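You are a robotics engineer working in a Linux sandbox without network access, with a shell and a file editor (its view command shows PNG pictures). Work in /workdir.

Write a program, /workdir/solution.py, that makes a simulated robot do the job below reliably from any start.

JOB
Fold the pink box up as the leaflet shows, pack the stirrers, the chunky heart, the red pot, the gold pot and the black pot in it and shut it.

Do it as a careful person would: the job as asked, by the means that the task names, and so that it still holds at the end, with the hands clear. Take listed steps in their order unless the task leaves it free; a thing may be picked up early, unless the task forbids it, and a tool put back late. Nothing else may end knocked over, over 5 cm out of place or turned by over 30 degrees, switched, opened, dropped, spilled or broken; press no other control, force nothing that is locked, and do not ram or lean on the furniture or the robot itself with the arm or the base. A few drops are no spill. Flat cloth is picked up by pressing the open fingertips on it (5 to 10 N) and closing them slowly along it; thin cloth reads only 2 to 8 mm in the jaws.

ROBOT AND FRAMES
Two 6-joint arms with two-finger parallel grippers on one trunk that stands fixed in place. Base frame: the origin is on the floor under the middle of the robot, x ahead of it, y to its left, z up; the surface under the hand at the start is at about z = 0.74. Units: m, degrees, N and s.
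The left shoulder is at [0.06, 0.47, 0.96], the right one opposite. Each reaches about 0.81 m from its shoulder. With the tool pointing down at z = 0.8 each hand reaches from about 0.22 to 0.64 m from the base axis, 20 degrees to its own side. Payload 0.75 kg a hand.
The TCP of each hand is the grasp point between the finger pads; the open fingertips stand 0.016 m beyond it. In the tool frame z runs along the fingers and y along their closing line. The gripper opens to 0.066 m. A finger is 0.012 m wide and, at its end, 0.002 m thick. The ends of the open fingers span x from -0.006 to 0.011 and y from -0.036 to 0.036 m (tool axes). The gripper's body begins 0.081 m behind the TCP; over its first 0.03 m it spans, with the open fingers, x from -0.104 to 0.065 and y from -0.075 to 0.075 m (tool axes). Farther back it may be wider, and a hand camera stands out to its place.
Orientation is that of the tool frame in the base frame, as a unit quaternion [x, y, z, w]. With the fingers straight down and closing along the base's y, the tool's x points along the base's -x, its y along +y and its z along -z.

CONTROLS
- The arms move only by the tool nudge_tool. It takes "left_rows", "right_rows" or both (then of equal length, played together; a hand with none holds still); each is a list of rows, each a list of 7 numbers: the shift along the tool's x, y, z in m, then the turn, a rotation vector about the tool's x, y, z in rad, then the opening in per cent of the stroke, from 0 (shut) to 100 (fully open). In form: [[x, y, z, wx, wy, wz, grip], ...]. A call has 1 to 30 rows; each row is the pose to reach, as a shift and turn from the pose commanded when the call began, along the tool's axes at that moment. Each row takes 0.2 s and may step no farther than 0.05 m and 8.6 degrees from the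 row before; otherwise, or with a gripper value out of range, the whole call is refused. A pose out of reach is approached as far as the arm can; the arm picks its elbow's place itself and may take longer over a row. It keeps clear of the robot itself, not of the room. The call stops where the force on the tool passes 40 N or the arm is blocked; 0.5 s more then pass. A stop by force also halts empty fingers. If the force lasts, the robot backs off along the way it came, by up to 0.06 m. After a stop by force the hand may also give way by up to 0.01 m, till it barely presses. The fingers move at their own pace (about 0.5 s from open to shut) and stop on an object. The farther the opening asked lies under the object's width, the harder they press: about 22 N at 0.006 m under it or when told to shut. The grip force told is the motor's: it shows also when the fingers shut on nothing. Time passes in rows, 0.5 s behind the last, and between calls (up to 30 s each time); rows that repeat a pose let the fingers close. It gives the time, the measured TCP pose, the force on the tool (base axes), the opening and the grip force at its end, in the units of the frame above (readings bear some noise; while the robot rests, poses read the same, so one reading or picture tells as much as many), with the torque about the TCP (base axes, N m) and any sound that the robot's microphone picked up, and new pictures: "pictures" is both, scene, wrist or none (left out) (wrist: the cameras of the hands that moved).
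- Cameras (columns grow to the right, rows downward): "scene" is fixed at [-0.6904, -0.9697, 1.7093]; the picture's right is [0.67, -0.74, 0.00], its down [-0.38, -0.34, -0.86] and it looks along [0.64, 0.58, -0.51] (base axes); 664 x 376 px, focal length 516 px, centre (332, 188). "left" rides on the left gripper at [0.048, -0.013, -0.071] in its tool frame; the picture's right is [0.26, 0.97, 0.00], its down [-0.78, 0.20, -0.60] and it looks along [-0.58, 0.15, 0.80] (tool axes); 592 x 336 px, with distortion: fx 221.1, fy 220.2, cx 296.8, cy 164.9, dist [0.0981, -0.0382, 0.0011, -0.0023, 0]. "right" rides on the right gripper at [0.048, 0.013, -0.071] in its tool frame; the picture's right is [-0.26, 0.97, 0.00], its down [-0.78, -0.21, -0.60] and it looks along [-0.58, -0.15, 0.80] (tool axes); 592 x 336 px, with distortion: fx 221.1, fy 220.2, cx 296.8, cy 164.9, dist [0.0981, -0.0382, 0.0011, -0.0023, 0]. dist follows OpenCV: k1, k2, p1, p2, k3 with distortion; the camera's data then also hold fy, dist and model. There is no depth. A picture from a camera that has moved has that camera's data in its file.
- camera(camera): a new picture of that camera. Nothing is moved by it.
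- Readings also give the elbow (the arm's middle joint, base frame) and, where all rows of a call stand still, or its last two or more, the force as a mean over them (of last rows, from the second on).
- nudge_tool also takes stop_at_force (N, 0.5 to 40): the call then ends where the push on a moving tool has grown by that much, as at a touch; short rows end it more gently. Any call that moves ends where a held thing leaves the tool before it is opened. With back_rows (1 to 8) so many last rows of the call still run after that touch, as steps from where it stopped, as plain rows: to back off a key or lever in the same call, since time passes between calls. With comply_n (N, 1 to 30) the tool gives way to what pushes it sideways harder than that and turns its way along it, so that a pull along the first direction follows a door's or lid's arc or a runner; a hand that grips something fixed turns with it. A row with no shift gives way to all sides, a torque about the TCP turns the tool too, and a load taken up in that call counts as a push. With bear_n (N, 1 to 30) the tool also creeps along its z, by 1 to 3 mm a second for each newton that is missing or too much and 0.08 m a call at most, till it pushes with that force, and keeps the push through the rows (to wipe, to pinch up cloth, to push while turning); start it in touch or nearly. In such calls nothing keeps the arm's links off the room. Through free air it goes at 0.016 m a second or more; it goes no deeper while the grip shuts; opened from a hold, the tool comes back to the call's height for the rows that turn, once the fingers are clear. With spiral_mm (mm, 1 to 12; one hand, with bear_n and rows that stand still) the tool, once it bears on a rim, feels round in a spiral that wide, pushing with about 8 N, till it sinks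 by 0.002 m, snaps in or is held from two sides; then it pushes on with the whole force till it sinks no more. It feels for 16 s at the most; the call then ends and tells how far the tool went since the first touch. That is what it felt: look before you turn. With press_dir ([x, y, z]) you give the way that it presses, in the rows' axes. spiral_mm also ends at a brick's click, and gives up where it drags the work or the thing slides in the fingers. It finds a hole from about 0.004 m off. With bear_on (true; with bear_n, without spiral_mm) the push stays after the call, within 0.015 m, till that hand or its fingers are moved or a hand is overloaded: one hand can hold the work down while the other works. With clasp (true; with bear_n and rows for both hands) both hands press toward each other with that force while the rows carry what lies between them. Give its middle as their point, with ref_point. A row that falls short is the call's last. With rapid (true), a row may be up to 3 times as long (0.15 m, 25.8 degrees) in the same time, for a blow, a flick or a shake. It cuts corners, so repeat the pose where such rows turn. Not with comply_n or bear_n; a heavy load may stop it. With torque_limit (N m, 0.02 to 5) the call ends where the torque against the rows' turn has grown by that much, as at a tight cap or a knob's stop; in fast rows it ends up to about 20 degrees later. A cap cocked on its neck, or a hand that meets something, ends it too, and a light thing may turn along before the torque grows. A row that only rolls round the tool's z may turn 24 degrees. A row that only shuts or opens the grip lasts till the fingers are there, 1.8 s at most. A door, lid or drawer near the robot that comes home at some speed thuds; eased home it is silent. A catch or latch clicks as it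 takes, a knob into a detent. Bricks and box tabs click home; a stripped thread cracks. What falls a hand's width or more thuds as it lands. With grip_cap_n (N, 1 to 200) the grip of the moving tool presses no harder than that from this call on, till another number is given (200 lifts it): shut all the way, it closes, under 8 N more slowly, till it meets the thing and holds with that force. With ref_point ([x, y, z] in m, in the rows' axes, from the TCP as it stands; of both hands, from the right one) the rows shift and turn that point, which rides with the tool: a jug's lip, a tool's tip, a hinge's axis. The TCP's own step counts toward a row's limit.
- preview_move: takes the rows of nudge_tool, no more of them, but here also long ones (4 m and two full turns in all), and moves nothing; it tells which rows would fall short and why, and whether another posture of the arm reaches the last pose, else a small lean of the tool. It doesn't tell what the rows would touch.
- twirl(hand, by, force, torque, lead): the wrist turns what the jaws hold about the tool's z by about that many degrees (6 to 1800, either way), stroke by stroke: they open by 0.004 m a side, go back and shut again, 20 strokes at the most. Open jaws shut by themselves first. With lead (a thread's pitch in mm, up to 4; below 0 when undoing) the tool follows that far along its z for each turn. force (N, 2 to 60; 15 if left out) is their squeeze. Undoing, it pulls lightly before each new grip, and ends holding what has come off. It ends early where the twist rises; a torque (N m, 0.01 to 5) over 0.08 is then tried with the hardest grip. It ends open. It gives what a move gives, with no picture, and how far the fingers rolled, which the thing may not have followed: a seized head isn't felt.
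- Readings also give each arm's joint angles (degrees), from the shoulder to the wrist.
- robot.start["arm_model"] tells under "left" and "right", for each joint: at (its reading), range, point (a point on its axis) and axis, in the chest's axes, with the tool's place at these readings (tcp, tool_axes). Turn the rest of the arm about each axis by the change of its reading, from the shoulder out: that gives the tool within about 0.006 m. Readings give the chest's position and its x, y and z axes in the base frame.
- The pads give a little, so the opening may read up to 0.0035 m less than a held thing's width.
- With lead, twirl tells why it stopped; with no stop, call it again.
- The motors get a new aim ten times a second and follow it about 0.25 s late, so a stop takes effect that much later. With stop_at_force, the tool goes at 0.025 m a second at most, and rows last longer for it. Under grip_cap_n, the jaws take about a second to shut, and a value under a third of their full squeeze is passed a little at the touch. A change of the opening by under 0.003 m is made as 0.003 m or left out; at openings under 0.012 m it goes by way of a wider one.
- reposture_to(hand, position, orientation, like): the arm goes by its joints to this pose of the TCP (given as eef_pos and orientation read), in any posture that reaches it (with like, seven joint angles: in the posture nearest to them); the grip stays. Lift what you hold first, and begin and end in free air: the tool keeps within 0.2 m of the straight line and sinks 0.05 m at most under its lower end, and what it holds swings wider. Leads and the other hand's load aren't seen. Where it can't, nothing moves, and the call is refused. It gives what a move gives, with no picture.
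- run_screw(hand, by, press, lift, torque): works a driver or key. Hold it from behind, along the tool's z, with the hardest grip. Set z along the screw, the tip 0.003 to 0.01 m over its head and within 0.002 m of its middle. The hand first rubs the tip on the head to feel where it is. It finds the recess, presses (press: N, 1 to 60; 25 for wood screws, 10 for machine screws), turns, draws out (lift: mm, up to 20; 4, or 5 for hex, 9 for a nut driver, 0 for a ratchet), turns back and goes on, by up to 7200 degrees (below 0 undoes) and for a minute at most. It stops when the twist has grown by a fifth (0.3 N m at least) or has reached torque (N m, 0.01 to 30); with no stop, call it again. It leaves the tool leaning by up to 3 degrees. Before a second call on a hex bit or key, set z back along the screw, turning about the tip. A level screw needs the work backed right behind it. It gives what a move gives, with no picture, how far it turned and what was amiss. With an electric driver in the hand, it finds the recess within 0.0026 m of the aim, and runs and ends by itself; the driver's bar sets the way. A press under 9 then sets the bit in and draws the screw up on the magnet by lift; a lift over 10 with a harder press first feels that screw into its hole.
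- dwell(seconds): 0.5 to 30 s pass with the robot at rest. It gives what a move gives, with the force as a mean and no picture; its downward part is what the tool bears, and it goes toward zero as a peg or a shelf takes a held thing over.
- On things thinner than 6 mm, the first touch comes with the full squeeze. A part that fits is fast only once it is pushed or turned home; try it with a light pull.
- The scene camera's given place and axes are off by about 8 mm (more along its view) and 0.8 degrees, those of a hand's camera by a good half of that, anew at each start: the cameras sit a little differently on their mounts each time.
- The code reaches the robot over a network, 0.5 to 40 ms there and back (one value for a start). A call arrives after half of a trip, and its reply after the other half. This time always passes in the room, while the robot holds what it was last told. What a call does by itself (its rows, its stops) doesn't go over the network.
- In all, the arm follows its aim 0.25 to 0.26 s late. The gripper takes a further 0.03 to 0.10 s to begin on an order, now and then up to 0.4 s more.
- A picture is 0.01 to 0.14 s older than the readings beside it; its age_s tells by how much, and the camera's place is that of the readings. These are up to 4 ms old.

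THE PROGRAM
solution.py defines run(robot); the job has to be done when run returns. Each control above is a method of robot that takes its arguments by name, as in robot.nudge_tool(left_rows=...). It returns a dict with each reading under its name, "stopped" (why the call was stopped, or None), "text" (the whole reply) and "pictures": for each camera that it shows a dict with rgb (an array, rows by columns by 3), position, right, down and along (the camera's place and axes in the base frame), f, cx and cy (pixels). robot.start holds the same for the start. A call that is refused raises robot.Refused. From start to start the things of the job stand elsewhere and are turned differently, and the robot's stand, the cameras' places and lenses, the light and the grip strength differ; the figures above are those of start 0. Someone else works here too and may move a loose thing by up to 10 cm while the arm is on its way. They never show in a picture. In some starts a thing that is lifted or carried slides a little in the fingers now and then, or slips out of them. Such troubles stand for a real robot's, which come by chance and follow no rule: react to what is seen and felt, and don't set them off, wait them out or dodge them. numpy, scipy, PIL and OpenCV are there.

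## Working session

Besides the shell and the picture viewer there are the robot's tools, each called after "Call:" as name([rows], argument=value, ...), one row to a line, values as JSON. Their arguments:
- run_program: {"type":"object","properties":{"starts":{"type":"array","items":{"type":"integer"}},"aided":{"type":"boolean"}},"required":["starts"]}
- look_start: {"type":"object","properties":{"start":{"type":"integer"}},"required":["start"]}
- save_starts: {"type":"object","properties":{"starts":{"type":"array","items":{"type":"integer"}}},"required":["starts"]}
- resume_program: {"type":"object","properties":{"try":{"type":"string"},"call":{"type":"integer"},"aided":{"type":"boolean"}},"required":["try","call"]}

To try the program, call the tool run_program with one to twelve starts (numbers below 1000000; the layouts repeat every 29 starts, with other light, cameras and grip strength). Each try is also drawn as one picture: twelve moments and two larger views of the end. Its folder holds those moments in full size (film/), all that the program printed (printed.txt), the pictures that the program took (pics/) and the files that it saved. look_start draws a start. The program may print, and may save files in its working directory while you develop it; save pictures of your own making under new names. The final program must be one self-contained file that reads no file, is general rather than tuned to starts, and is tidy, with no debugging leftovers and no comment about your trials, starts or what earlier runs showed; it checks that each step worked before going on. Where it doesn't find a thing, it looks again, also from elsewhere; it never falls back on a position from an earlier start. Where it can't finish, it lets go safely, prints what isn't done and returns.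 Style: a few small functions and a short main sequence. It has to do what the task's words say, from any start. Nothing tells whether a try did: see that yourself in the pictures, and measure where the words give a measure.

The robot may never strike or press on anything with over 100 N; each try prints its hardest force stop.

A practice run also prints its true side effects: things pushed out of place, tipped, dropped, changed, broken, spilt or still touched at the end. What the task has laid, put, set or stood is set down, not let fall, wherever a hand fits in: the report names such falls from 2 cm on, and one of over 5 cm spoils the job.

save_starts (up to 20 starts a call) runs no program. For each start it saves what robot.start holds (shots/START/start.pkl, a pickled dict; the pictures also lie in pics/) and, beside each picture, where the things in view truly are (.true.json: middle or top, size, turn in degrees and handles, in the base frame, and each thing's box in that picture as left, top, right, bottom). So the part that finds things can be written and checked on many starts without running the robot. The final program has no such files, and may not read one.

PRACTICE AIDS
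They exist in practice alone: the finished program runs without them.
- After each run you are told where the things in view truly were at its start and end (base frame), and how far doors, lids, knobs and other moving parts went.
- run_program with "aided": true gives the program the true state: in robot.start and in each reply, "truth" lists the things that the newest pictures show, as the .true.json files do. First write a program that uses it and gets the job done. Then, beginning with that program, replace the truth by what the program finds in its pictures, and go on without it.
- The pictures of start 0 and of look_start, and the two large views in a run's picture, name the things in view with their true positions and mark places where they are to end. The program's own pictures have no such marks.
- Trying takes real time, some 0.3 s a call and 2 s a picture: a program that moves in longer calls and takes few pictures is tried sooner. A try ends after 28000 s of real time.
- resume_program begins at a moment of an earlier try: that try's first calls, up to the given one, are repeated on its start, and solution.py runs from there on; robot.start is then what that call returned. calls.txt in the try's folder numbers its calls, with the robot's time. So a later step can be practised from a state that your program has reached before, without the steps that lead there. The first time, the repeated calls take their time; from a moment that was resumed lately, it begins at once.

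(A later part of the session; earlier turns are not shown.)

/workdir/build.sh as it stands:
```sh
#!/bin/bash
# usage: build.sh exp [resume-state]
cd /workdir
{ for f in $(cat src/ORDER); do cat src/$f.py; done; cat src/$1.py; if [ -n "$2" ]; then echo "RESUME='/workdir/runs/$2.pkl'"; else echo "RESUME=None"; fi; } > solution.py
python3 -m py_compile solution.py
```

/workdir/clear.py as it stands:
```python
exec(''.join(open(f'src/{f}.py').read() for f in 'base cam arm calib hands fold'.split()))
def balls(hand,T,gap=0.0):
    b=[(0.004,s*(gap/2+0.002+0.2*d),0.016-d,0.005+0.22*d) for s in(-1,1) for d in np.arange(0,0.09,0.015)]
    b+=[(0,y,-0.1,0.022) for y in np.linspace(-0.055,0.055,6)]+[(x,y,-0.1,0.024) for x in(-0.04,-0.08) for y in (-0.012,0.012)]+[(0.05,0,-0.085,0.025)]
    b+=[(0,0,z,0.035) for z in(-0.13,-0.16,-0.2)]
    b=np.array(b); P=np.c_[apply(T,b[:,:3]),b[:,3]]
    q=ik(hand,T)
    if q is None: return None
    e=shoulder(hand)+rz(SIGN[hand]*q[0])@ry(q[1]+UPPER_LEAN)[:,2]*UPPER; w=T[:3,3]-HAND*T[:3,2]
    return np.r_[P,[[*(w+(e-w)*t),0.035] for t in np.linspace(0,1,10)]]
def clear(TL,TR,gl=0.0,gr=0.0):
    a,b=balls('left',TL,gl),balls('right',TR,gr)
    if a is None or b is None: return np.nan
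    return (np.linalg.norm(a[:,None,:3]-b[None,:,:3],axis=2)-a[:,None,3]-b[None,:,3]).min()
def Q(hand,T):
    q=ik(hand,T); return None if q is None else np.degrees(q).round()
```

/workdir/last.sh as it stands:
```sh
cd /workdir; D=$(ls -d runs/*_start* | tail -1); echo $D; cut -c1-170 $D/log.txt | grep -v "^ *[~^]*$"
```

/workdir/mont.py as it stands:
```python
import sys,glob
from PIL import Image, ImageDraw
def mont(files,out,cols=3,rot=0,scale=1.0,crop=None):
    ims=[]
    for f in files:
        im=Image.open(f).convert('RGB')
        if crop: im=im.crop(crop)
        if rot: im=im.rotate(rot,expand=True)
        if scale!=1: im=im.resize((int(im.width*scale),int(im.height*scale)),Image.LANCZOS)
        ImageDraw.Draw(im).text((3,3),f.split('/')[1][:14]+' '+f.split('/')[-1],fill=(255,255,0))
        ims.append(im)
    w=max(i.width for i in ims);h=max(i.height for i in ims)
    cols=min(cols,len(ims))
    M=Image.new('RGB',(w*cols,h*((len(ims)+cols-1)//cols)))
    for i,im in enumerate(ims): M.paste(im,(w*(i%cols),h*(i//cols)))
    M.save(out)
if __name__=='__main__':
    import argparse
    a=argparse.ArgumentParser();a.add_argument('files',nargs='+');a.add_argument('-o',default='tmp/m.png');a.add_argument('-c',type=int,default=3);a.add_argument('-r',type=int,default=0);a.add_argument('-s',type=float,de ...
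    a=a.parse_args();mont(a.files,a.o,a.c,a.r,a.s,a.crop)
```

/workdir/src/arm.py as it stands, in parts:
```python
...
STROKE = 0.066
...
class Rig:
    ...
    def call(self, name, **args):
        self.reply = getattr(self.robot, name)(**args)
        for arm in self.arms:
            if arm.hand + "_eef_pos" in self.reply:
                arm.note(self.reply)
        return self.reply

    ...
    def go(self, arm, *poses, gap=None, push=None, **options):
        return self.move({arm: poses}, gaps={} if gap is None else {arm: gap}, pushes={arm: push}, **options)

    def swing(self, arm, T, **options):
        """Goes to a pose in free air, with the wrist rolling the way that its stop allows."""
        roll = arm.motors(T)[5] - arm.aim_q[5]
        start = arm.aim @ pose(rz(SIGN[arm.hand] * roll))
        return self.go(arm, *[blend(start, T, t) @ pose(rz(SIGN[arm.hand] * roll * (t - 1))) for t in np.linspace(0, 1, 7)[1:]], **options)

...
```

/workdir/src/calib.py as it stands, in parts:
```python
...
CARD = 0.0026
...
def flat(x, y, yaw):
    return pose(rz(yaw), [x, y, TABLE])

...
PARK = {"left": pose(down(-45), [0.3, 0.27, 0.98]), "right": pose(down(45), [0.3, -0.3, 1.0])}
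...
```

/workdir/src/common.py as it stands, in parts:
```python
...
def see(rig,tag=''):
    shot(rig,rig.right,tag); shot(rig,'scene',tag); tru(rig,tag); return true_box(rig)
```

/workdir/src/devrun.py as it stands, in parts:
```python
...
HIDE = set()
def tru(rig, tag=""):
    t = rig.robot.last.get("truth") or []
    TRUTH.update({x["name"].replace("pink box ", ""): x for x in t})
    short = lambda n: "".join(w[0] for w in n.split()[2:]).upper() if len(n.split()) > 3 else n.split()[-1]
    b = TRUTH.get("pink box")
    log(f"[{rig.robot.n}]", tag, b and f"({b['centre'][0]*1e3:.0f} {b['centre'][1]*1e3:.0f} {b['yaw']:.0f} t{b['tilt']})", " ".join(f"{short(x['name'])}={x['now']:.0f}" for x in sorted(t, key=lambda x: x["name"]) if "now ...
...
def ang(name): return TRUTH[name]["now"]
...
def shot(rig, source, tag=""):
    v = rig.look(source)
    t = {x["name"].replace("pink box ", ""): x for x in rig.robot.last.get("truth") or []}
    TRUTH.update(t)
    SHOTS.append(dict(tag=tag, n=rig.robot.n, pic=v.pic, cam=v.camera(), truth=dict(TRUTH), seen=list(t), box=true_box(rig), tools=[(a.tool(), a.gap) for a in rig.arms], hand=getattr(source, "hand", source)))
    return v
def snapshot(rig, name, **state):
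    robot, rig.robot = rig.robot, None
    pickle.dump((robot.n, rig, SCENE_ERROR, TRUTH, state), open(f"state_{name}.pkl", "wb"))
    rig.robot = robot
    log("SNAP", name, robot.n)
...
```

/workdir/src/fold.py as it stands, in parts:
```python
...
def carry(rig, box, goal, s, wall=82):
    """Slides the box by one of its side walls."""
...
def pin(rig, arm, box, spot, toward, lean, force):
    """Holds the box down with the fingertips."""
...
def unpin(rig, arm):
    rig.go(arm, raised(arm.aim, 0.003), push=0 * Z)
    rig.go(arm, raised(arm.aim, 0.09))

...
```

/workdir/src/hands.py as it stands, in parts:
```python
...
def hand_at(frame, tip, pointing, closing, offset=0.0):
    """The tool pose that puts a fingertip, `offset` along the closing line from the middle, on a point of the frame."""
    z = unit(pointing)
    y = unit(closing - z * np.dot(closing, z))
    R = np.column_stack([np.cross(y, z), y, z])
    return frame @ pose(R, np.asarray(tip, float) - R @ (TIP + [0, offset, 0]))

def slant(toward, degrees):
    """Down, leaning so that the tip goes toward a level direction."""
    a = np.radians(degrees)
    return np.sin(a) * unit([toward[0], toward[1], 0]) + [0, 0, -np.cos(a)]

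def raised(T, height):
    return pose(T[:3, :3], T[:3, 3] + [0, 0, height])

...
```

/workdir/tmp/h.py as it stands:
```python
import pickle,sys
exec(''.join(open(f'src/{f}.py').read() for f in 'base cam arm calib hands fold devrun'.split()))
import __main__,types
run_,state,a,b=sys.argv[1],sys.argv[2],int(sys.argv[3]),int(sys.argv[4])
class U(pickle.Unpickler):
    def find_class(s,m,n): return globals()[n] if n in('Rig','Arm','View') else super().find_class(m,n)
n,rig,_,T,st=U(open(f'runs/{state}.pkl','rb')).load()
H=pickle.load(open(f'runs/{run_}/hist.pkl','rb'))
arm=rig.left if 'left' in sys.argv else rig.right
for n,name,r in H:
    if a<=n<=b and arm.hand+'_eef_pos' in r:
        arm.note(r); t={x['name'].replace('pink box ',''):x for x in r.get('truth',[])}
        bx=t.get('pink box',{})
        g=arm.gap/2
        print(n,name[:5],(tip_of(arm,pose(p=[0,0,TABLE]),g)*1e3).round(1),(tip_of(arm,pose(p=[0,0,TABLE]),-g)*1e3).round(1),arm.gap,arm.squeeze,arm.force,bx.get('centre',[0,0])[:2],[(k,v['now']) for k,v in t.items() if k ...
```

```bash
cd /workdir && cat > tmp/c1.py <<'E'
exec(open('clear.py').read())
np.set_printoptions(precision=3,suppress=True)
def lidpt(b,l,d,h):
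    b,a=np.radians([b,b+l])
    return np.array([0.0865,0.0012])+0.0512*np.array([np.cos(b),np.sin(b)])+d*np.array([np.cos(a),np.sin(a)])+h*np.array([-np.sin(a),np.cos(a)])
for bx,by in ((0.375,-0.08),(0.38,-0.05)):
  box=flat(bx,by,np.pi)
  for side in (1,-1):
    print(bx,by,side)
    for pinspot,cl in (((-0.05,-0.01),-Y),((-0.05,0.02),-Y),((-0.05,-0.01),X),((-0.05,-0.01),-X)):
      TL=hand_at(box,[*pinspot,CARD],slant(Y,25),cl)
      out=[]
      for b,lean in ((0,-10),(30,5),(60,22),(90,42)):
        T=hand_at(box,[0.0924,*lidpt(b,0,0.075,0.022)],slant(Y,lean),side*X)
        out.append(round(clear(TL,T)*1e3))
        if pinspot==(-0.05,0.02): print('   ',Q('right',T))
      print(pinspot,cl,Q('left',TL),out)
E
python3 tmp/c1.py
```

```text
0.375 -0.08 1
(-0.05, -0.01) [-0. -1. -0.] [51. 65. 44. 20. 53. 41.] [163, 132, 98, 59]
    [ 33.  12. 139.  21.  24. -76.]
    [ 46.   9. 126.  -5.  49. -41.]
    [ 57.  20. 103. -12.  76. -28.]
    [ 65.  42.  70. -17. 106. -24.]
(-0.05, 0.02) [-0. -1. -0.] [52. 78. 18. 17. 65. 48.] [142, 117, 88, 51]
(-0.05, -0.01) [1. 0. 0.] [ 51.  63.  47.  20.  51. 131.] [162, 134, 93, 46]
(-0.05, -0.01) [-1. -0. -0.] [ 51.  65.  44.  19.  53. -48.] [130, 100, 83, 46]
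0.375 -0.08 -1
(-0.05, -0.01) [-0. -1. -0.] [51. 65. 44. 20. 53. 41.] [196, 161, 124, 73]
    [ 31.  12. 140.  21.  24. 102.]
    [ 45.   8. 127.  -5.  49. 138.]
    [ 57.  18. 104. -12.  76. 151.]
    [ 65.  41.  72. -17. 105. 156.]
(-0.05, 0.02) [-0. -1. -0.] [52. 78. 18. 17. 65. 48.] [173, 142, 108, 54]
(-0.05, -0.01) [1. 0. 0.] [ 51.  63.  47.  20.  51. 131.] [193, 161, 123, 65]
(-0.05, -0.01) [-1. -0. -0.] [ 51.  65.  44.  19.  53. -48.] [164, 127, 91, 62]
0.38 -0.05 1
(-0.05, -0.01) [-0. -1. -0.] [48. 59. 55. 22. 49. 36.] [163, 132, 98, 59]
    [ 37.  15. 135.  19.  26. -69.]
    [ 49.  12. 120.  -4.  51. -39.]
    [ 59.  24.  95. -11.  80. -27.]
    [ 66.  49.  58. -17. 112. -25.]
(-0.05, 0.02) [-0. -1. -0.] [50. 66. 42. 19. 54. 41.] [142, 117, 88, 47]
(-0.05, -0.01) [1. 0. 0.] [ 48.  58.  58.  23.  47. 125.] [162, 134, 93, 46]
(-0.05, -0.01) [-1. -0. -0.] [ 49.  59.  55.  22.  49. -53.] [130, 100, 83, 46]
0.38 -0.05 -1
(-0.05, -0.01) [-0. -1. -0.] [48. 59. 55. 22. 49. 36.] [196, 161, 124, 66]
    [ 36.  14. 136.  19.  25. 109.]
    [ 48.  11. 121.  -4.  51. 141.]
    [ 58.  23.  97. -12.  79. 152.]
    [ 65.  47.  60. -17. 111. 155.]
(-0.05, 0.02) [-0. -1. -0.] [50. 66. 42. 19. 54. 41.] [173, 142, 108, 54]
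(-0.05, -0.01) [1. 0. 0.] [ 48.  58.  58.  23.  47. 125.] [193, 161, 123, 65]
(-0.05, -0.01) [-1. -0. -0.] [ 49.  59.  55.  22.  49. -53.] [164, 127, 91, 61]
```

```bash
cd /workdir && cat > src/shut.py <<'E'

# ---------------------------------------------------------------- the lid
def chain(angles, lengths, out=0.0):
    """The point (Y, z) reached from the back crease along panels folded by the given angles, `out` beyond the last one's outer face."""
    a = np.radians(np.cumsum(angles))
    return np.array([0.0865, CARD / 2]) + [lengths @ np.cos(a), lengths @ np.sin(a)] + out * np.array([np.sin(a[-1]), -np.cos(a[-1])])

def on_lid(back, lid, along, out=0.0):
    return chain([back, lid], np.array([0.0512, along]), out)

def on_flap(back, lid, flap, along, out=0.0):
    return chain([back, lid, flap], np.array([0.0512, 0.1628, along]), out)

def raise_back(rig, box, wing):
    arm = rig.right
    def at(back, h=0.018):
        x = 0.0924 + h * np.cos(np.radians(wing))
        return hand_at(box, [x, *on_lid(back, 0, 0.044, -h)], slant(Y, -5 + 0.58 * back), X)
    rig.swing(arm, at(0, 0.1), gap=0.036)
    pin(rig, rig.left, box, (-0.05, 0.0), Y, 25, 22); tru(rig, f"pinned {rig.left.force}")
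    rig.go(arm, at(0))
    rig.go(arm, at(0), at(0), gap=0, grip_cap_n=14); tru(rig, f"gripped {arm.gap}")
    for b0 in (0, 30, 60):
        rig.go(arm, *[at(b) for b in np.linspace(b0, b0 + 30, 5)[1:]], speed=0.006); tru(rig, f"b {b0+30} {arm.gap} {arm.force}")
    rig.call("dwell", seconds=8); tru(rig, "held")
    rig.go(arm, *[at(b) for b in np.linspace(90, 55, 5)[1:]], speed=0.01)
    rig.go(arm, arm.aim, gap=0.03)
    rig.go(arm, at(55, 0.08), raised(at(55, 0.1), 0.04))
    unpin(rig, rig.left)
E
sed -i 's/fold devrun/fold shut devrun/' src/ORDER
cat > src/e23.py <<'E'
def experiment(rig, box=None):
    L,R=rig.arms
    HIDE.update('LBE RBE LFE RFE LS RS FW IW WT'.split())
    carry(rig,box,flat(0.378,-0.08,np.pi),-1,90); box=see(rig)
    snapshot(rig,'p3',box=box)
    raise_back(rig,box,ang('right lid wing'))
    rig.go(L,PARK['left'])
    box=see(rig,'back')
    snapshot(rig,'back',box=box)
E
./build.sh e23 048_start20/state_flap
```

```text
(no output)
```

Call:
resume_program(try="048_start20", call=487, aided=true)

```text
start 20: the program ran to its end; ended at 946 s after 0 calls; force stops 1, the hardest at 43 N; side effects: none; picture: runs/050_start20/film.png
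truly, at the start (base frame, m): pink box middle [0.382, -0.135, 0.741], turned 173.0 degrees; stirrers middle [0.476, 0.175, 0.748], turned -93.0 degrees; pink box inside top [0.382, -0.137, 0.743], turned 173.0 degrees; chunky heart middle [0.579, 0.203, 0.749], turned -89.0 degrees; red pot middle [0.386, 0.18, 0.755], turned -136.0 degrees; gold pot middle [0.303, 0.199, 0.755], turned -81.0 degrees; black pot middle [0.461, 0.333, 0.755], turned 150.0 degrees; pink box right front ear middle [0.276, -0.008, 0.741], turned to -0.0 degrees (shut 90.0, open 0.0); pink box right side middle [0.261, -0.12, 0.741], turned to 0.0 degrees (shut 90.0, open 0.0); pink box front wall middle [0.397, -0.024, 0.741], turned to -0.0 degrees (shut 90.0, open 0.0); pink box wall top middle [0.4, 0.005, 0.741], turned to -0.0 degrees (shut 90.0, open 0.0); pink box inner wall middle [0.404, 0.033, 0.741], turned to -0.0 degrees (shut 90.0, open 0.0); pink box right back ear middle [0.247, -0.23, 0.741], turned to 0.0 degrees (shut 90.0, open 0.0); pink box back wall middle [0.368, -0.246, 0.741], turned to -0.0 degrees (shut 90.0, open 0.0); pink box left front ear middle [0.518, -0.039, 0.741], turned to -0.0 degrees (shut 90.0, open 0.0); pink box left side middle [0.504, -0.15, 0.741], turned to 0.0 degrees (shut 90.0, open 0.0)
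truly, at the end (base frame, m): pink box middle [0.444, -0.053, 0.741], turned 178.0 degrees; stirrers middle [0.476, 0.175, 0.748], turned -93.0 degrees; pink box inside top [0.444, -0.054, 0.743], turned 178.0 degrees; chunky heart middle [0.579, 0.203, 0.749], turned -89.0 degrees; red pot middle [0.386, 0.18, 0.755], turned -136.0 degrees; gold pot middle [0.303, 0.199, 0.755], turned -81.0 degrees; black pot middle [0.461, 0.333, 0.755], turned 150.0 degrees; pink box lid flap middle [0.436, -0.362, 0.761], turned to 65.6 degrees (shut 90.0, open 0.0); pink box lid middle [0.438, -0.272, 0.741], turned to 0.0 degrees (shut 90.0, open 0.0); pink box right lid wing middle [0.344, -0.272, 0.761], turned to 83.6 degrees (shut 90.0, open 0.0); pink box left lid wing middle [0.533, -0.278, 0.761], turned to 80.7 degrees (shut 90.0, open 0.0); pink box back wall middle [0.441, -0.165, 0.741], turned to -0.0 degrees (shut 90.0, open 0.0); pink box right back ear middle [0.374, -0.136, 0.767], turned to 86.2 degrees (shut 90.0, open 0.0); pink box left back ear middle [0.51, -0.14, 0.767], turned to 86.2 degrees (shut 90.0, open 0.0); pink box wall top middle [0.447, 0.031, 0.792], turned to 92.3 degrees (shut 90.0, open 0.0); pink box front wall middle [0.447, 0.034, 0.767], turned to 89.5 degrees (shut 90.0, open 0.0)
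truly, parts that move: pink box right front ear turns from 90 (shut) to 0 (open) degrees: -0 at the start, -0 to 89.6 on the way, 89.6 at the end; pink box right side turns from 90 (shut) to 0 (open) degrees: 0 at the start, 0 to 89.8 on the way, 89.4 at the end; pink box front wall turns from 90 (shut) to 0 (open) degrees: -0 at the start, -0 to 89.5 on the way, 89.5 at the end; pink box wall top turns from 90 (shut) to 0 (open) degrees: -0 at the start, -0 to 92.9 on the way, 92.3 at the end; pink box inner wall turns from 90 (shut) to 0 (open) degrees: -0 at the start, -0 to 86.5 on the way, 86.5 at the end; pink box right back ear turns from 90 (shut) to 0 (open) degrees: 0 at the start, 0 to 86.8 on the way, 86.2 at the end; pink box back wall turns from 90 (shut) to 0 (open) degrees: -0 at the start, -0.2 to -0 on the way, -0 at the end; pink box left front ear turns from 90 (shut) to 0 (open) degrees: -0 at the start, -0 to -0 on the way, -0 at the end
Traceback (most recent call last):
  File "solution.py", line 776, in run
    experiment(rig, **state)
    ~~~~~~~~~~^^^^^^^^^^^^^^
  File "solution.py", line 798, in experiment
    carry(rig,box,flat(0.378,-0.08,np.pi),-1,90); box=see(rig)
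    ~~~~~^^^^^^^^^^^^^^^^^^^^^^^^^^^^^^^^^^^^^^^
  File "solution.py", line 524, in carry
    rig.swing(arm, raised(box @ T, 0.07), gap=0.05)
    ~~~~~~~~~^^^^^^^^^^^^^^^^^^^^^^^^^^^^^^^^^^^^^^
  File "solution.py", line 253, in swing
    roll = arm.motors(T)[5] - arm.aim_q[5]
           ~~~~~~~~~~~~~^^^
TypeError: 'NoneType' object is not subscriptable
```

```bash
cd /workdir && bash last.sh
```

```text
runs/050_start20
Traceback (most recent call last):
  File "solution.py", line 776, in run
    experiment(rig, **state)
  File "solution.py", line 798, in experiment
    carry(rig,box,flat(0.378,-0.08,np.pi),-1,90); box=see(rig)
  File "solution.py", line 524, in carry
    rig.swing(arm, raised(box @ T, 0.07), gap=0.05)
  File "solution.py", line 253, in swing
    roll = arm.motors(T)[5] - arm.aim_q[5]
TypeError: 'NoneType' object is not subscriptable
real 0 cpu 1
```

```bash
cd /workdir && sed -i 's/np.pi),-1,90)/np.pi),1,90)/' src/e23.py && ./build.sh e23 048_start20/state_flap
```

```text
(no output)
```

Call:
resume_program(try="048_start20", call=487, aided=true)

```text
start 20: the program ran to its end; ended at 963 s after 10 calls; force stops 0; side effects: none; picture: runs/051_start20/film.png
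truly, at the start (base frame, m): pink box middle [0.382, -0.135, 0.741], turned 173.0 degrees; stirrers middle [0.476, 0.175, 0.748], turned -93.0 degrees; pink box inside top [0.382, -0.137, 0.743], turned 173.0 degrees; chunky heart middle [0.579, 0.203, 0.749], turned -89.0 degrees; red pot middle [0.386, 0.18, 0.755], turned -136.0 degrees; gold pot middle [0.303, 0.199, 0.755], turned -81.0 degrees; black pot middle [0.461, 0.333, 0.755], turned 150.0 degrees; pink box right front ear middle [0.276, -0.008, 0.741], turned to -0.0 degrees (shut 90.0, open 0.0); pink box right side middle [0.261, -0.12, 0.741], turned to 0.0 degrees (shut 90.0, open 0.0); pink box front wall middle [0.397, -0.024, 0.741], turned to -0.0 degrees (shut 90.0, open 0.0); pink box wall top middle [0.4, 0.005, 0.741], turned to -0.0 degrees (shut 90.0, open 0.0); pink box inner wall middle [0.404, 0.033, 0.741], turned to -0.0 degrees (shut 90.0, open 0.0); pink box right back ear middle [0.247, -0.23, 0.741], turned to 0.0 degrees (shut 90.0, open 0.0); pink box back wall middle [0.368, -0.246, 0.741], turned to -0.0 degrees (shut 90.0, open 0.0); pink box left front ear middle [0.518, -0.039, 0.741], turned to -0.0 degrees (shut 90.0, open 0.0); pink box left side middle [0.504, -0.15, 0.741], turned to 0.0 degrees (shut 90.0, open 0.0)
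truly, at the end (base frame, m): pink box middle [0.388, -0.081, 0.741], turned 179.0 degrees; stirrers middle [0.476, 0.175, 0.748], turned -93.0 degrees; pink box inside top [0.388, -0.083, 0.743], turned 179.0 degrees; chunky heart middle [0.579, 0.203, 0.749], turned -89.0 degrees; red pot middle [0.386, 0.18, 0.755], turned -136.0 degrees; gold pot middle [0.303, 0.199, 0.755], turned -81.0 degrees; black pot middle [0.461, 0.333, 0.755], turned 150.0 degrees; pink box left side middle [0.485, -0.083, 0.767], turned to 89.4 degrees (shut 90.0, open 0.0); pink box wall top middle [0.39, 0.002, 0.792], turned to 92.3 degrees (shut 90.0, open 0.0); pink box right lid wing middle [0.291, -0.302, 0.761], turned to 83.6 degrees (shut 90.0, open 0.0); pink box inner wall middle [0.389, -0.002, 0.767], turned to 86.9 degrees (shut 90.0, open 0.0); pink box left back ear middle [0.455, -0.167, 0.767], turned to 86.1 degrees (shut 90.0, open 0.0); pink box front wall middle [0.39, 0.006, 0.767], turned to 89.5 degrees (shut 90.0, open 0.0); pink box right back ear middle [0.319, -0.165, 0.767], turned to 86.2 degrees (shut 90.0, open 0.0); pink box lid middle [0.385, -0.301, 0.741], turned to -0.0 degrees (shut 90.0, open 0.0); pink box back wall middle [0.387, -0.194, 0.741], turned to 0.0 degrees (shut 90.0, open 0.0)
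truly, parts that move: pink box right front ear turns from 90 (shut) to 0 (open) degrees: -0 at the start, -0 to -0 on the way, -0 at the end; pink box right side turns from 90 (shut) to 0 (open) degrees: 0 at the start, 0 to 89.5 on the way, 89.5 at the end; pink box front wall turns from 90 (shut) to 0 (open) degrees: -0 at the start, -0 to 89.5 on the way, 89.5 at the end; pink box wall top turns from 90 (shut) to 0 (open) degrees: -0 at the start, -0 to 92.3 on the way, 92.3 at the end; pink box inner wall turns from 90 (shut) to 0 (open) degrees: -0 at the start, -0 to 86.9 on the way, 86.9 at the end; pink box right back ear turns from 90 (shut) to 0 (open) degrees: 0 at the start, 0 to 86.2 on the way, 86.2 at the end; pink box back wall turns from 90 (shut) to 0 (open) degrees: -0 at the start, -0 to 0.1 on the way, 0 at the end; pink box left front ear turns from 90 (shut) to 0 (open) degrees: -0 at the start, -0 to -0 on the way, -0 at the end
se {arm: gap}, pushes={arm: push}, **options)
           ~~~~~~~~~^^^^^^^^^^^^^^^^^^^^^^^^^^^^^^^^^^^^^^^^^^^^^^^^^^^^^^^^^^^^^^^^^^^^^^^^^^^^^^^^^^^^^
  File "solution.py", line 245, in move
    plans[arm] = list(zip(arm.commands([blend(w[i], w[i + 1], t) for i, t in marks], pushes.get(arm)), openings))
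                          ~~~~~~~~~~~~^^^^^^^^^^^^^^^^^^^^^^^^^^^^^^^^^^^^^^^^^^^^^^^^^^^^^^^^^^^^^^^
  File "solution.py", line 192, in commands
    raise Trouble(f"the {self.hand} arm does not reach {T[:3, 3].round(3)}")
<run_path>.Trouble: the left arm does not reach [ 0.442 -0.075  0.77 ]
```

```bash
cd /workdir && bash last.sh
```

```text
runs/051_start20
[495]  (388 -81 179 t0) RLW=84
SNAP p3 495
Traceback (most recent call last):
  File "solution.py", line 776, in run
    experiment(rig, **state)
  File "solution.py", line 800, in experiment
    raise_back(rig,box,ang('right lid wing'))
  File "solution.py", line 687, in raise_back
    pin(rig, rig.left, box, (-0.05, 0.0), Y, 25, 22); tru(rig, f"pinned {rig.left.force}")
  File "solution.py", line 603, in pin
    rig.go(arm, at(0.015))
  File "solution.py", line 249, in go
    return self.move({arm: poses}, gaps={} if gap is None else {arm: gap}, pushes={arm: push}, **options)
  File "solution.py", line 245, in move
    plans[arm] = list(zip(arm.commands([blend(w[i], w[i + 1], t) for i, t in marks], pushes.get(arm)), openings))
  File "solution.py", line 192, in commands
    raise Trouble(f"the {self.hand} arm does not reach {T[:3, 3].round(3)}")
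<run_path>.Trouble: the left arm does not reach [ 0.442 -0.075  0.77 ]
real 6 cpu 1
```

```bash
cd /workdir && sed -i 's/pin(rig, rig.left, box, (-0.05, 0.0), Y, 25, 22)/pin(rig, rig.left, box, (-0.025, -0.015), unit([-0.4, 1, 0]), 27, 22)/' src/shut.py && cat > src/e23.py <<'E'
def experiment(rig, box=None):
    L,R=rig.arms
    HIDE.update('LBE RBE LFE RFE LS RS FW IW WT'.split())
    raise_back(rig,box,ang('right lid wing'))
    rig.go(L,PARK['left'])
    box=see(rig,'back')
    snapshot(rig,'back',box=box)
E
./build.sh e23 051_start20/state_p3
```

```text
(no output)
```

Call:
resume_program(try="051_start20", call=495, aided=true)

```text
start 20: the program ran to its end; ended at 998 s after 19 calls; force stops 0; side effects: none; picture: runs/052_start20/film.png
truly, at the start (base frame, m): pink box middle [0.382, -0.135, 0.741], turned 173.0 degrees; stirrers middle [0.476, 0.175, 0.748], turned -93.0 degrees; pink box inside top [0.382, -0.137, 0.743], turned 173.0 degrees; chunky heart middle [0.579, 0.203, 0.749], turned -89.0 degrees; red pot middle [0.386, 0.18, 0.755], turned -136.0 degrees; gold pot middle [0.303, 0.199, 0.755], turned -81.0 degrees; black pot middle [0.461, 0.333, 0.755], turned 150.0 degrees; pink box right front ear middle [0.276, -0.008, 0.741], turned to -0.0 degrees (shut 90.0, open 0.0); pink box right side middle [0.261, -0.12, 0.741], turned to 0.0 degrees (shut 90.0, open 0.0); pink box front wall middle [0.397, -0.024, 0.741], turned to -0.0 degrees (shut 90.0, open 0.0); pink box wall top middle [0.4, 0.005, 0.741], turned to -0.0 degrees (shut 90.0, open 0.0); pink box inner wall middle [0.404, 0.033, 0.741], turned to -0.0 degrees (shut 90.0, open 0.0); pink box right back ear middle [0.247, -0.23, 0.741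], turned to 0.0 degrees (shut 90.0, open 0.0); pink box back wall middle [0.368, -0.246, 0.741], turned to -0.0 degrees (shut 90.0, open 0.0); pink box left front ear middle [0.518, -0.039, 0.741], turned to -0.0 degrees (shut 90.0, open 0.0); pink box left side middle [0.504, -0.15, 0.741], turned to 0.0 degrees (shut 90.0, open 0.0)
truly, at the end (base frame, m): pink box middle [0.387, -0.079, 0.741], turned 179.0 degrees; stirrers middle [0.476, 0.175, 0.748], turned -93.0 degrees; pink box inside top [0.387, -0.081, 0.743], turned 179.0 degrees; chunky heart middle [0.579, 0.203, 0.749], turned -89.0 degrees; red pot middle [0.386, 0.18, 0.755], turned -136.0 degrees; gold pot middle [0.303, 0.199, 0.755], turned -81.0 degrees; black pot middle [0.461, 0.333, 0.755], turned 150.0 degrees; pink box right lid wing middle [0.291, -0.263, 0.838], turned to 83.7 degrees (shut 90.0, open 0.0); pink box right back ear middle [0.318, -0.163, 0.767], turned to 87.2 degrees (shut 90.0, open 0.0); pink box right side middle [0.29, -0.078, 0.767], turned to 89.4 degrees (shut 90.0, open 0.0); pink box lid middle [0.385, -0.273, 0.82], turned to -0.5 degrees (shut 90.0, open 0.0); pink box back wall middle [0.386, -0.186, 0.757], turned to 36.4 degrees (shut 90.0, open 0.0); pink box right front ear middle [0.321, 0.005, 0.767], turned to 89.6 degrees (shut 90.0, open 0.0); pink box wall top middle [0.388, 0.005, 0.792], turned to 92.3 degrees (shut 90.0, open 0.0); pink box inner wall middle [0.388, 0.001, 0.767], turned to 86.9 degrees (shut 90.0, open 0.0); pink box lid flap middle [0.384, -0.335, 0.888], turned to 65.4 degrees (shut 90.0, open 0.0)
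truly, parts that move: pink box right front ear turns from 90 (shut) to 0 (open) degrees: -0 at the start, -0 to 89.6 on the way, 89.6 at the end; pink box right side turns from 90 (shut) to 0 (open) degrees: 0 at the start, 0 to 89.5 on the way, 89.4 at the end; pink box front wall turns from 90 (shut) to 0 (open) degrees: -0 at the start, -0 to 89.5 on the way, 89.4 at the end; pink box wall top turns from 90 (shut) to 0 (open) degrees: -0 at the start, -0 to 92.3 on the way, 92.3 at the end; pink box inner wall turns from 90 (shut) to 0 (open) degrees: -0 at the start, -0 to 86.9 on the way, 86.9 at the end; pink box right back ear turns from 90 (shut) to 0 (open) degrees: 0 at the start, 0 to 89.4 on the way, 87.2 at the end; pink box back wall turns from 90 (shut) to 0 (open) degrees: -0 at the start, -0 to 57 on the way, 36.4 at the end; pink box left front ear turns from 90 (shut) to 0 (open) degrees: -0 at the start, -0 to -0 on the way, -0 at the end
```

```bash
cd /workdir && bash last.sh; python3 mont.py $(ls -d runs/*_start* | tail -1)/film/{03,05,07,08,09,11}* -c 3 -s 0.7
```

```text
runs/052_start20
[500] pinned [ 2.9 -3.9 16.2] (387 -80 179 t0) RLW=84
[502] gripped 0.0024 (387 -79 180 t0) RLW=90
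[503] b 30 0.0024 [-6.5 -8.3 -1.5] (386 -79 180 t0) BW=29 RLW=90
[504] b 60 0.0024 [ -7.8 -12.6  -1.2] (386 -79 179 t0) BW=57 RLW=92
[505] b 90 0.0021 [-10.  -15.1  -0.5] (386 -78 179 t0) RLW=93
[506] held (386 -78 179 t0) RLW=92
[514] back (387 -79 179 t0) BW=36 LF=65 RLW=84
SNAP back 514
real 23 cpu 1
```

View /workdir/tmp/m.png

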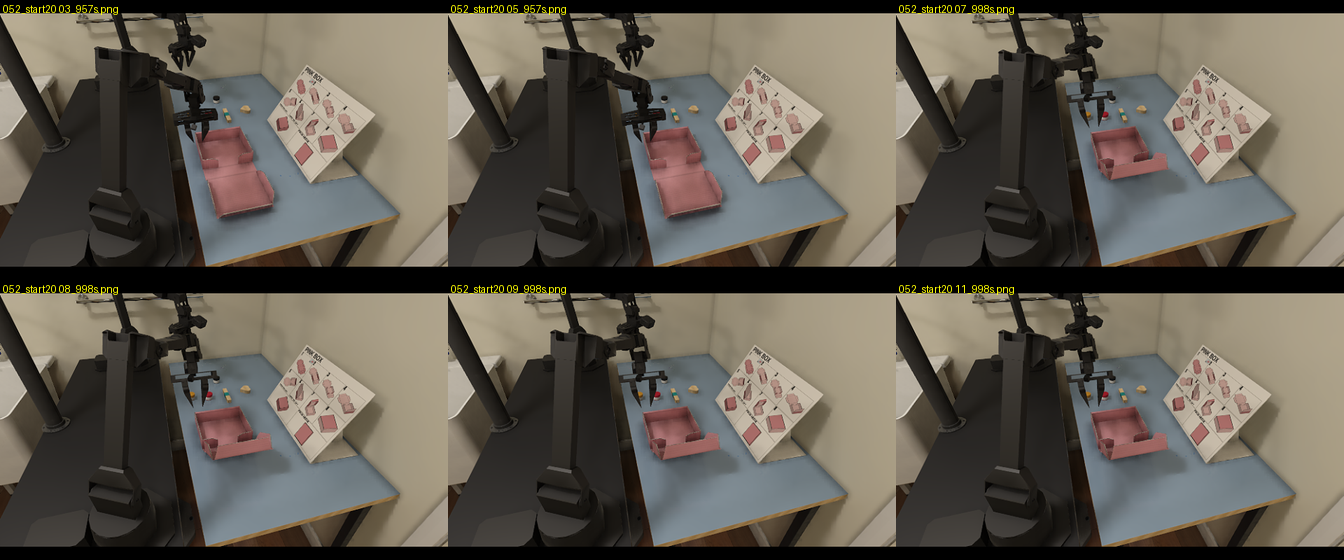

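```bash
cd /workdir && cat > tmp/t.py <<'E'
import pickle,sys
H=pickle.load(open(f'runs/{sys.argv[1]}/hist.pkl','rb')); a,b=int(sys.argv[2]),int(sys.argv[3])
for n,name,r in H:
    if a<=n<=b:
        t={x['name'].replace('pink box ',''):x for x in r.get('truth',[])}
        print(n,name[:5],[(k,v.get('now'),v['centre']) for k,v in t.items() if k in sys.argv])
E
python3 tmp/t.py 052_start20 503 514 lid "back wall" "right lid wing"
```

```text
503 nudge [('right lid wing', 90.3, [0.293, -0.275, 0.823]), ('lid', -1.0, [0.385, -0.282, 0.804]), ('back wall', 28.7, [0.386, -0.188, 0.754])]
504 nudge [('right lid wing', 91.9, [0.294, -0.223, 0.866]), ('lid', -0.6, [0.385, -0.238, 0.852]), ('back wall', 57.0, [0.385, -0.179, 0.763])]
505 nudge [('right lid wing', 92.7, [0.295, -0.152, 0.878]), ('lid', -0.6, [0.385, -0.173, 0.874])]
506 dwell [('right lid wing', 92.4, [0.295, -0.151, 0.878]), ('lid', -0.9, [0.386, -0.171, 0.874])]
507 nudge [('right lid wing', 91.1, [0.293, -0.224, 0.864]), ('lid', 7.3, [0.385, -0.24, 0.85]), ('back wall', 50.9, [0.385, -0.181, 0.761])]
508 nudge [('right lid wing', 83.8, [0.291, -0.262, 0.838]), ('lid', -0.5, [0.385, -0.272, 0.82]), ('back wall', 36.4, [0.385, -0.185, 0.757])]
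509 nudge [('back wall', 36.4, [0.385, -0.185, 0.757]), ('right lid wing', 83.7, [0.29, -0.262, 0.838])]
510 nudge [('back wall', 36.4, [0.386, -0.186, 0.757]), ('right lid wing', 83.7, [0.291, -0.263, 0.838])]
511 nudge [('back wall', 36.4, [0.386, -0.186, 0.757]), ('right lid wing', 83.7, [0.291, -0.263, 0.838])]
512 nudge [('right lid wing', 83.7, [0.291, -0.263, 0.838]), ('lid', -0.5, [0.385, -0.273, 0.82]), ('back wall', 36.4, [0.386, -0.186, 0.757])]
513 camer [('right lid wing', 83.7, [0.291, -0.263, 0.838]), ('lid', -0.5, [0.385, -0.273, 0.82]), ('back wall', 36.4, [0.386, -0.186, 0.757])]
514 camer [('right lid wing', 83.7, [0.291, -0.263, 0.838]), ('lid', -0.5, [0.385, -0.273, 0.82]), ('back wall', 36.4, [0.386, -0.186, 0.757])]
```

```bash
cd /workdir && cat >> src/shut.py <<'E'

def behind_lid(box, back, lid, along, lean, out=0.002):
    return hand_at(box, [0, *on_lid(back, lid, along, out)], slant(-Y, lean), -Y, STROKE / 2)

def before_box(box, point, lean=45):
    return hand_at(box, [0, *point], slant(Y, lean), X)
E
cat > src/e24.py <<'E'
def experiment(rig, box=None):
    L,R=rig.arms
    HIDE.update('LFE RFE LS RS FW IW WT'.split())
    b=ang('back wall')
    rig.swing(L,before_box(box,(-0.12,0.1)),gap=STROKE)
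    rig.go(L,before_box(box,(-0.11,0.042)),before_box(box,(-0.092,0.042)))
    rig.go(R,raised(R.aim,0.05))
    rig.go(R,hand_at(box,[0.03,0.3,0.22],slant(-Y,20),X))
    rig.swing(R,behind_lid(box,b,0,0.2,60,0.02),gap=STROKE)
    rig.go(R,behind_lid(box,b,0,0.15,60,0.02)); shot(rig,'scene'); tru(rig,'behind')
    snapshot(rig,'behind',box=box)
    for p in ((b,0,.15,60),(55,0,.14,58),(75,3,.13,52),(88,12,.125,50),(89,20,.113,48),(89,30,.1,47),(89,45,.066,40),(89,52,.058,37),(89,62,.06,35)):
        rig.go(R,behind_lid(box,*p),speed=0.005); shot(rig,L); tru(rig,f'{p} {R.force}')
    shot(rig,'scene')
    snapshot(rig,'half',box=box)
E
./build.sh e24 052_start20/state_back
```

```text
(no output)
```

Call:
resume_program(try="052_start20", call=514, aided=true)

```text
start 20: the program ran to its end; ended at 1031 s after 26 calls; force stops 0; side effects: kit box front is still touched; kit box lid is still touched; picture: runs/053_start20/film.png
truly, at the start (base frame, m): pink box middle [0.382, -0.135, 0.741], turned 173.0 degrees; stirrers middle [0.476, 0.175, 0.748], turned -93.0 degrees; pink box inside top [0.382, -0.137, 0.743], turned 173.0 degrees; chunky heart middle [0.579, 0.203, 0.749], turned -89.0 degrees; red pot middle [0.386, 0.18, 0.755], turned -136.0 degrees; gold pot middle [0.303, 0.199, 0.755], turned -81.0 degrees; black pot middle [0.461, 0.333, 0.755], turned 150.0 degrees; pink box right front ear middle [0.276, -0.008, 0.741], turned to -0.0 degrees (shut 90.0, open 0.0); pink box right side middle [0.261, -0.12, 0.741], turned to 0.0 degrees (shut 90.0, open 0.0); pink box front wall middle [0.397, -0.024, 0.741], turned to -0.0 degrees (shut 90.0, open 0.0); pink box wall top middle [0.4, 0.005, 0.741], turned to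 -0.0 degrees (shut 90.0, open 0.0); pink box inner wall middle [0.404, 0.033, 0.741], turned to -0.0 degrees (shut 90.0, open 0.0); pink box right back ear middle [0.247, -0.23, 0.741], turned to 0.0 degrees (shut 90.0, open 0.0); pink box back wall middle [0.368, -0.246, 0.741], turned to -0.0 degrees (shut 90.0, open 0.0); pink box left front ear middle [0.518, -0.039, 0.741], turned to -0.0 degrees (shut 90.0, open 0.0); pink box left side middle [0.504, -0.15, 0.741], turned to 0.0 degrees (shut 90.0, open 0.0)
truly, at the end (base frame, m): pink box middle [0.402, -0.082, 0.741], turned 178.0 degrees; stirrers middle [0.476, 0.175, 0.748], turned -93.0 degrees; pink box inside top [0.402, -0.084, 0.743], turned 178.0 degrees; chunky heart middle [0.579, 0.203, 0.749], turned -89.0 degrees; gold pot middle [0.303, 0.199, 0.755], turned -81.0 degrees; pink box wall top middle [0.405, 0.0, 0.792], turned to 91.4 degrees (shut 90.0, open 0.0); pink box front wall middle [0.405, 0.004, 0.767], turned to 90.5 degrees (shut 90.0, open 0.0); pink box inner wall middle [0.404, -0.003, 0.767], turned to 87.8 degrees (shut 90.0, open 0.0); pink box lid middle [0.401, -0.114, 0.854], turned to 40.8 degrees (shut 90.0, open 0.0); pink box back wall middle [0.4, -0.168, 0.767], turned to 90.6 degrees (shut 90.0, open 0.0); pink box right lid wing middle [0.308, -0.095, 0.843], turned to 84.0 degrees (shut 90.0, open 0.0); pink box lid flap middle [0.403, -0.04, 0.909], turned to 65.4 degrees (shut 90.0, open 0.0); pink box left side middle [0.499, -0.085, 0.767], turned to 89.3 degrees (shut 90.0, open 0.0); pink box right side middle [0.306, -0.08, 0.767], turned to 89.4 degrees (shut 90.0, open 0.0); box leaflet middle [0.743, -0.122, 0.873], turned -92.0 degrees
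truly, parts that move: pink box right front ear turns from 90 (shut) to 0 (open) degrees: -0 at the start, -0 to -0 on the way, -0 at the end; pink box right side turns from 90 (shut) to 0 (open) degrees: 0 at the start, 0 to 89.5 on the way, 89.4 at the end; pink box front wall turns from 90 (shut) to 0 (open) degrees: -0 at the start, -0 to 90.5 on the way, 90.5 at the end; pink box wall top turns from 90 (shut) to 0 (open) degrees: -0 at the start, -0 to 92.3 on the way, 91.4 at the end; pink box inner wall turns from 90 (shut) to 0 (open) degrees: -0 at the start, -0 to 87.8 on the way, 87.8 at the end; pink box right back ear turns from 90 (shut) to 0 (open) degrees: 0 at the start, 0 to 91.5 on the way, 91.5 at the end; pink box back wall turns from 90 (shut) to 0 (open) degrees: -0 at the start, -0 to 90.6 on the way, 90.6 at the end; pink box left front ear turns from 90 (shut) to 0 (open) degrees: -0 at the start, -0 to -0 on the way, -0 at the end
```

```bash
cd /workdir && bash last.sh; python3 mont.py $(ls -d runs/*_start* | tail -1)/film/{03,05,07,08,09,11}* -c 3 -s 1.2 --crop 170 80 560 340
```

```text
runs/053_start20
[521] behind (389 -87 178 t0) LLW=81 LF=65 RLW=84
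SNAP behind 521
[523] (36.4, 0, 0.15, 60) [ 6.4 -2.7 -7. ] (389 -87 178 t0) BW=40 LLW=81 LF=65 RLW=84
[525] (55, 0, 0.14, 58) [ 3.9 -2.  -5.7] (389 -88 178 t0) BW=56 LLW=81 LF=65 RLW=84
[527] (75, 3, 0.13, 52) [-0.4 -1.7 -6.9] (389 -88 178 t0) BW=76 LLW=81 lid=4 LF=65 RLW=84
[529] (88, 12, 0.125, 50) [-8.2 -3.9  0.4] (389 -90 178 t3) BW=90 LBE=90 LLW=81 lid=8 LF=65 RLW=84
[531] (89, 20, 0.113, 48) [-7.8 -5.4  1.9] (389 -97 178 t15) BW=90 LBE=90 LLW=81 lid=10 LF=65 RBE=90 RLW=84
[533] (89, 30, 0.1, 47) [-6.5 -5.9  4.9] (391 -95 178 t11) BW=90 LBE=90 LLW=81 lid=25 LF=65 RBE=90 RLW=84
[535] (89, 45, 0.066, 40) [-7.2 -7.   6.1] (391 -88 178 t0) BW=90 LBE=90 LLW=80 lid=40 LF=65 RBE=90 RLW=84
[537] (89, 52, 0.058, 37) [ -9.6 -11.   14.5] (394 -86 178 t0) BW=91 LBE=90 LLW=80 lid=41 LF=65 RBE=90 RLW=84
[539] (89, 62, 0.06, 35) [-10.6 -15.   21.9] (402 -82 178 t0) BW=91 LBE=92 LLW=80 lid=41 RBE=92 RLW=84
SNAP half 540
real 19 cpu 1
```

View /workdir/tmp/m.png

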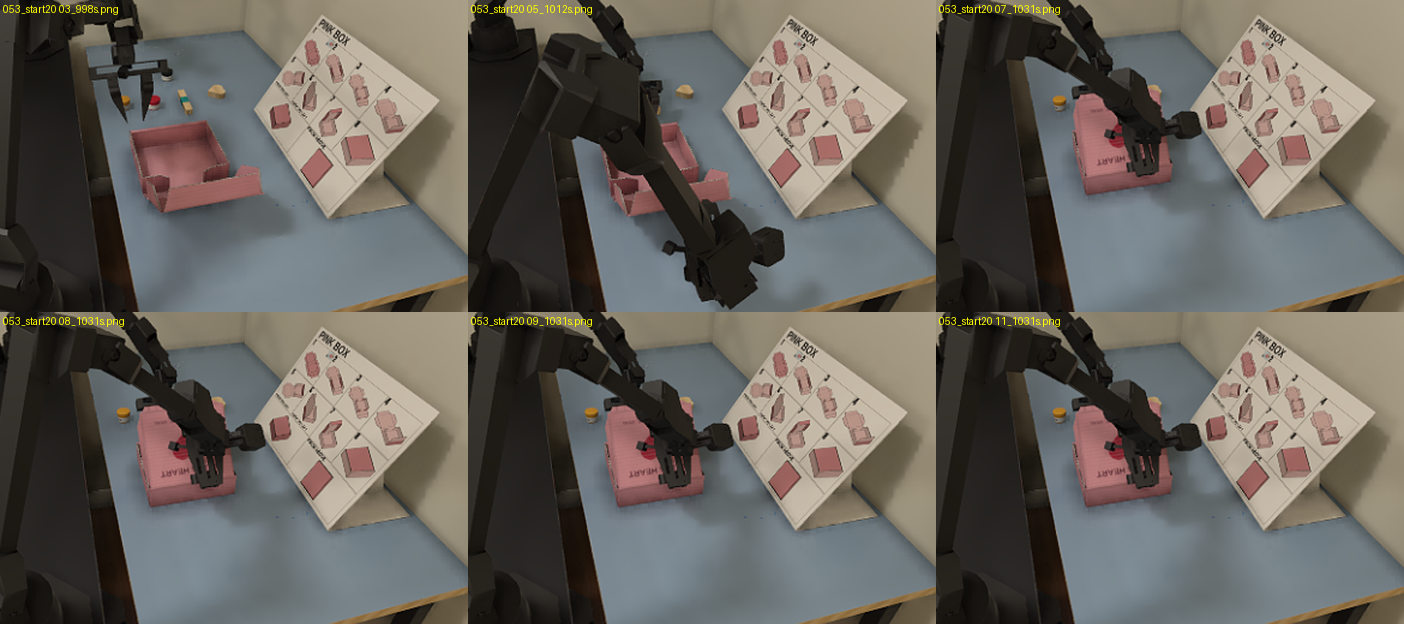

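```bash
cd /workdir && sed -i 's/fold devrun/fold shut devrun/' tmp/h.py && python3 tmp/h.py 049_start20 049_start20/state_wings 412 433 "lid flap"; python3 tmp/h.py 053_start20 049_start20/state_wings 515 523 left | cut -c1-150
```

```text
412 nudge [ 406.  -360.4   99.5] [ 404.9 -426.4   98.9] 0.066 0.2 [-7.8 -1.7  1.4] [0.41, -0.069] [('lid flap', 0.5)]
414 nudge [ 408.5 -359.    20.5] [ 407.6 -421.9   17.2] 0.063 0.1 [1.5 1.1 2.3] [0.41, -0.069] [('lid flap', 0.5)]
415 nudge [ 406.3 -359.2    6.2] [ 405.2 -422.2    3.1] 0.063 0.0 [1.9 0.8 3.8] [0.41, -0.069] [('lid flap', 0.5)]
416 nudge [ 396.6 -360.9    3. ] [ 395.4 -423.8    0.1] 0.063 0.2 [3.3 0.6 0. ] [0.41, -0.069] [('lid flap', 0.5)]
417 nudge [ 397.4 -361.     3.3] [ 396.6 -411.9    1.1] 0.051 0.0 [-8.2 -3.   3.5] [0.41, -0.07] [('lid flap', 0.5)]
418 nudge [ 398.4 -366.8    3. ] [ 397.8 -404.5    1.3] 0.0378 2.1 [-6.3 -2.5  5.1] [0.412, -0.066] [('lid flap', 1.0)]
419 nudge [ 403.1 -361.9    3.6] [ 402.1 -395.4   10.4] 0.0342 0.0 [-6.1 -4.7  9.4] [0.42, -0.06] [('lid flap', -0.3)]
420 nudge [ 407.3 -358.9   15.8] [ 406.5 -410.1   26.2] 0.0522 0.0 [ 7.   3.7 -6.6] [0.421, -0.054] [('lid flap', 0.1)]
421 nudge [ 407.3 -359.5   82.6] [ 406.2 -411.7   82.2] 0.0522 0.1 [ 8.7  3.3 -4.1] [0.421, -0.054] [('lid flap', 0.1)]
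422 nudge [ 407.6 -358.6  100.6] [ 406.3 -424.6   99.9] 0.066 0.1 [-0.3  0.6 -6.4] [0.421, -0.054] [('lid flap', 0.1)]
424 nudge [ 413.5 -343.8   23.7] [ 411.6 -406.7   20. ] 0.063 0.1 [ 1.8 -0.3  3.5] [0.421, -0.054] [('lid flap', 0.1)]
425 nudge [ 409.6 -344.3    6.7] [ 407.7 -407.2    3.4] 0.063 0.1 [-0.1 -0.8  3.2] [0.421, -0.054] [('lid flap', 0.1)]
426 nudge [ 400.1 -346.     3.5] [ 398.5 -408.9    0.9] 0.063 0.1 [3.5 0.6 0.1] [0.421, -0.054] [('lid flap', 0.1)]
427 nudge [ 402.6 -346.6    3.2] [ 400.8 -398.1    0.9] 0.0516 0.0 [-6.4 -2.6  5.7] [0.422, -0.054] [('lid flap', 0.1)]
428 nudge [ 404.2 -351.3    3.2] [ 402.9 -390.2    1.6] 0.039 1.5 [-3.7 -1.6  4.5] [0.423, -0.052] [('lid flap', 0.5)]
429 nudge [ 408.7 -348.     3.5] [ 407.3 -377.6    9.5] 0.0303 0.2 [-2.9 -3.6 10.1] [0.431, -0.047] [('lid flap', 0.1)]
430 nudge [ 413.5 -343.4   14. ] [ 411.6 -390.7   23.6] 0.0483 0.1 [ 6.   4.6 -6.8] [0.434, -0.042] [('lid flap', 0.1)]
431 nudge [ 413.6 -344.    82.1] [ 411.7 -392.2   81.9] 0.0483 0.0 [ 8.1  3.2 -4.5] [0.434, -0.042] [('lid flap', 0.1)]
432 nudge [ 409.6 -345.6   98. ] [ 407.3 -411.6   97.4] 0.066 0.0 [-0.5  0.1 -5.6] [0.434, -0.042] [('lid flap', 0.1)]
515 nudge [357.   40.9 101.8] [423.   39.4 102.2] 0.066 0.1 [-7.6  7.7  2.5] [0.387, -0.079] []
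516 nudge [356.8  12.   42.5] [422.8  10.7  42.8] 0.066 0.0 [-8.1  7.6  4.6] [0.389, -0.086] []
517 nudge [357.2  11.6  42.3] [423.2  10.3  42.6] 0.066 0.0 [-7.5  7.9  3.6] [0.389, -0.086] []
518 nudge [357.1  11.1  42.5] [423.1   9.8  42.9] 0.066 0.0 [-6.   7.1  3.1] [0.389, -0.087] []
519 nudge [357.4  10.6  42.5] [423.4   9.3  43. ] 0.066 0.1 [-5.   4.8  3.1] [0.389, -0.087] []
520 nudge [357.7  10.6  42.4] [423.7   9.3  42.9] 0.066 0.0 [-4.7  5.   3.8] [0.389, -0.087] []
522 nudge [357.8  10.5  42.4] [423.8   9.2  42.9] 0.066 0.2 [-4.1  5.1  2.3] [0.389, -0.087] []
```

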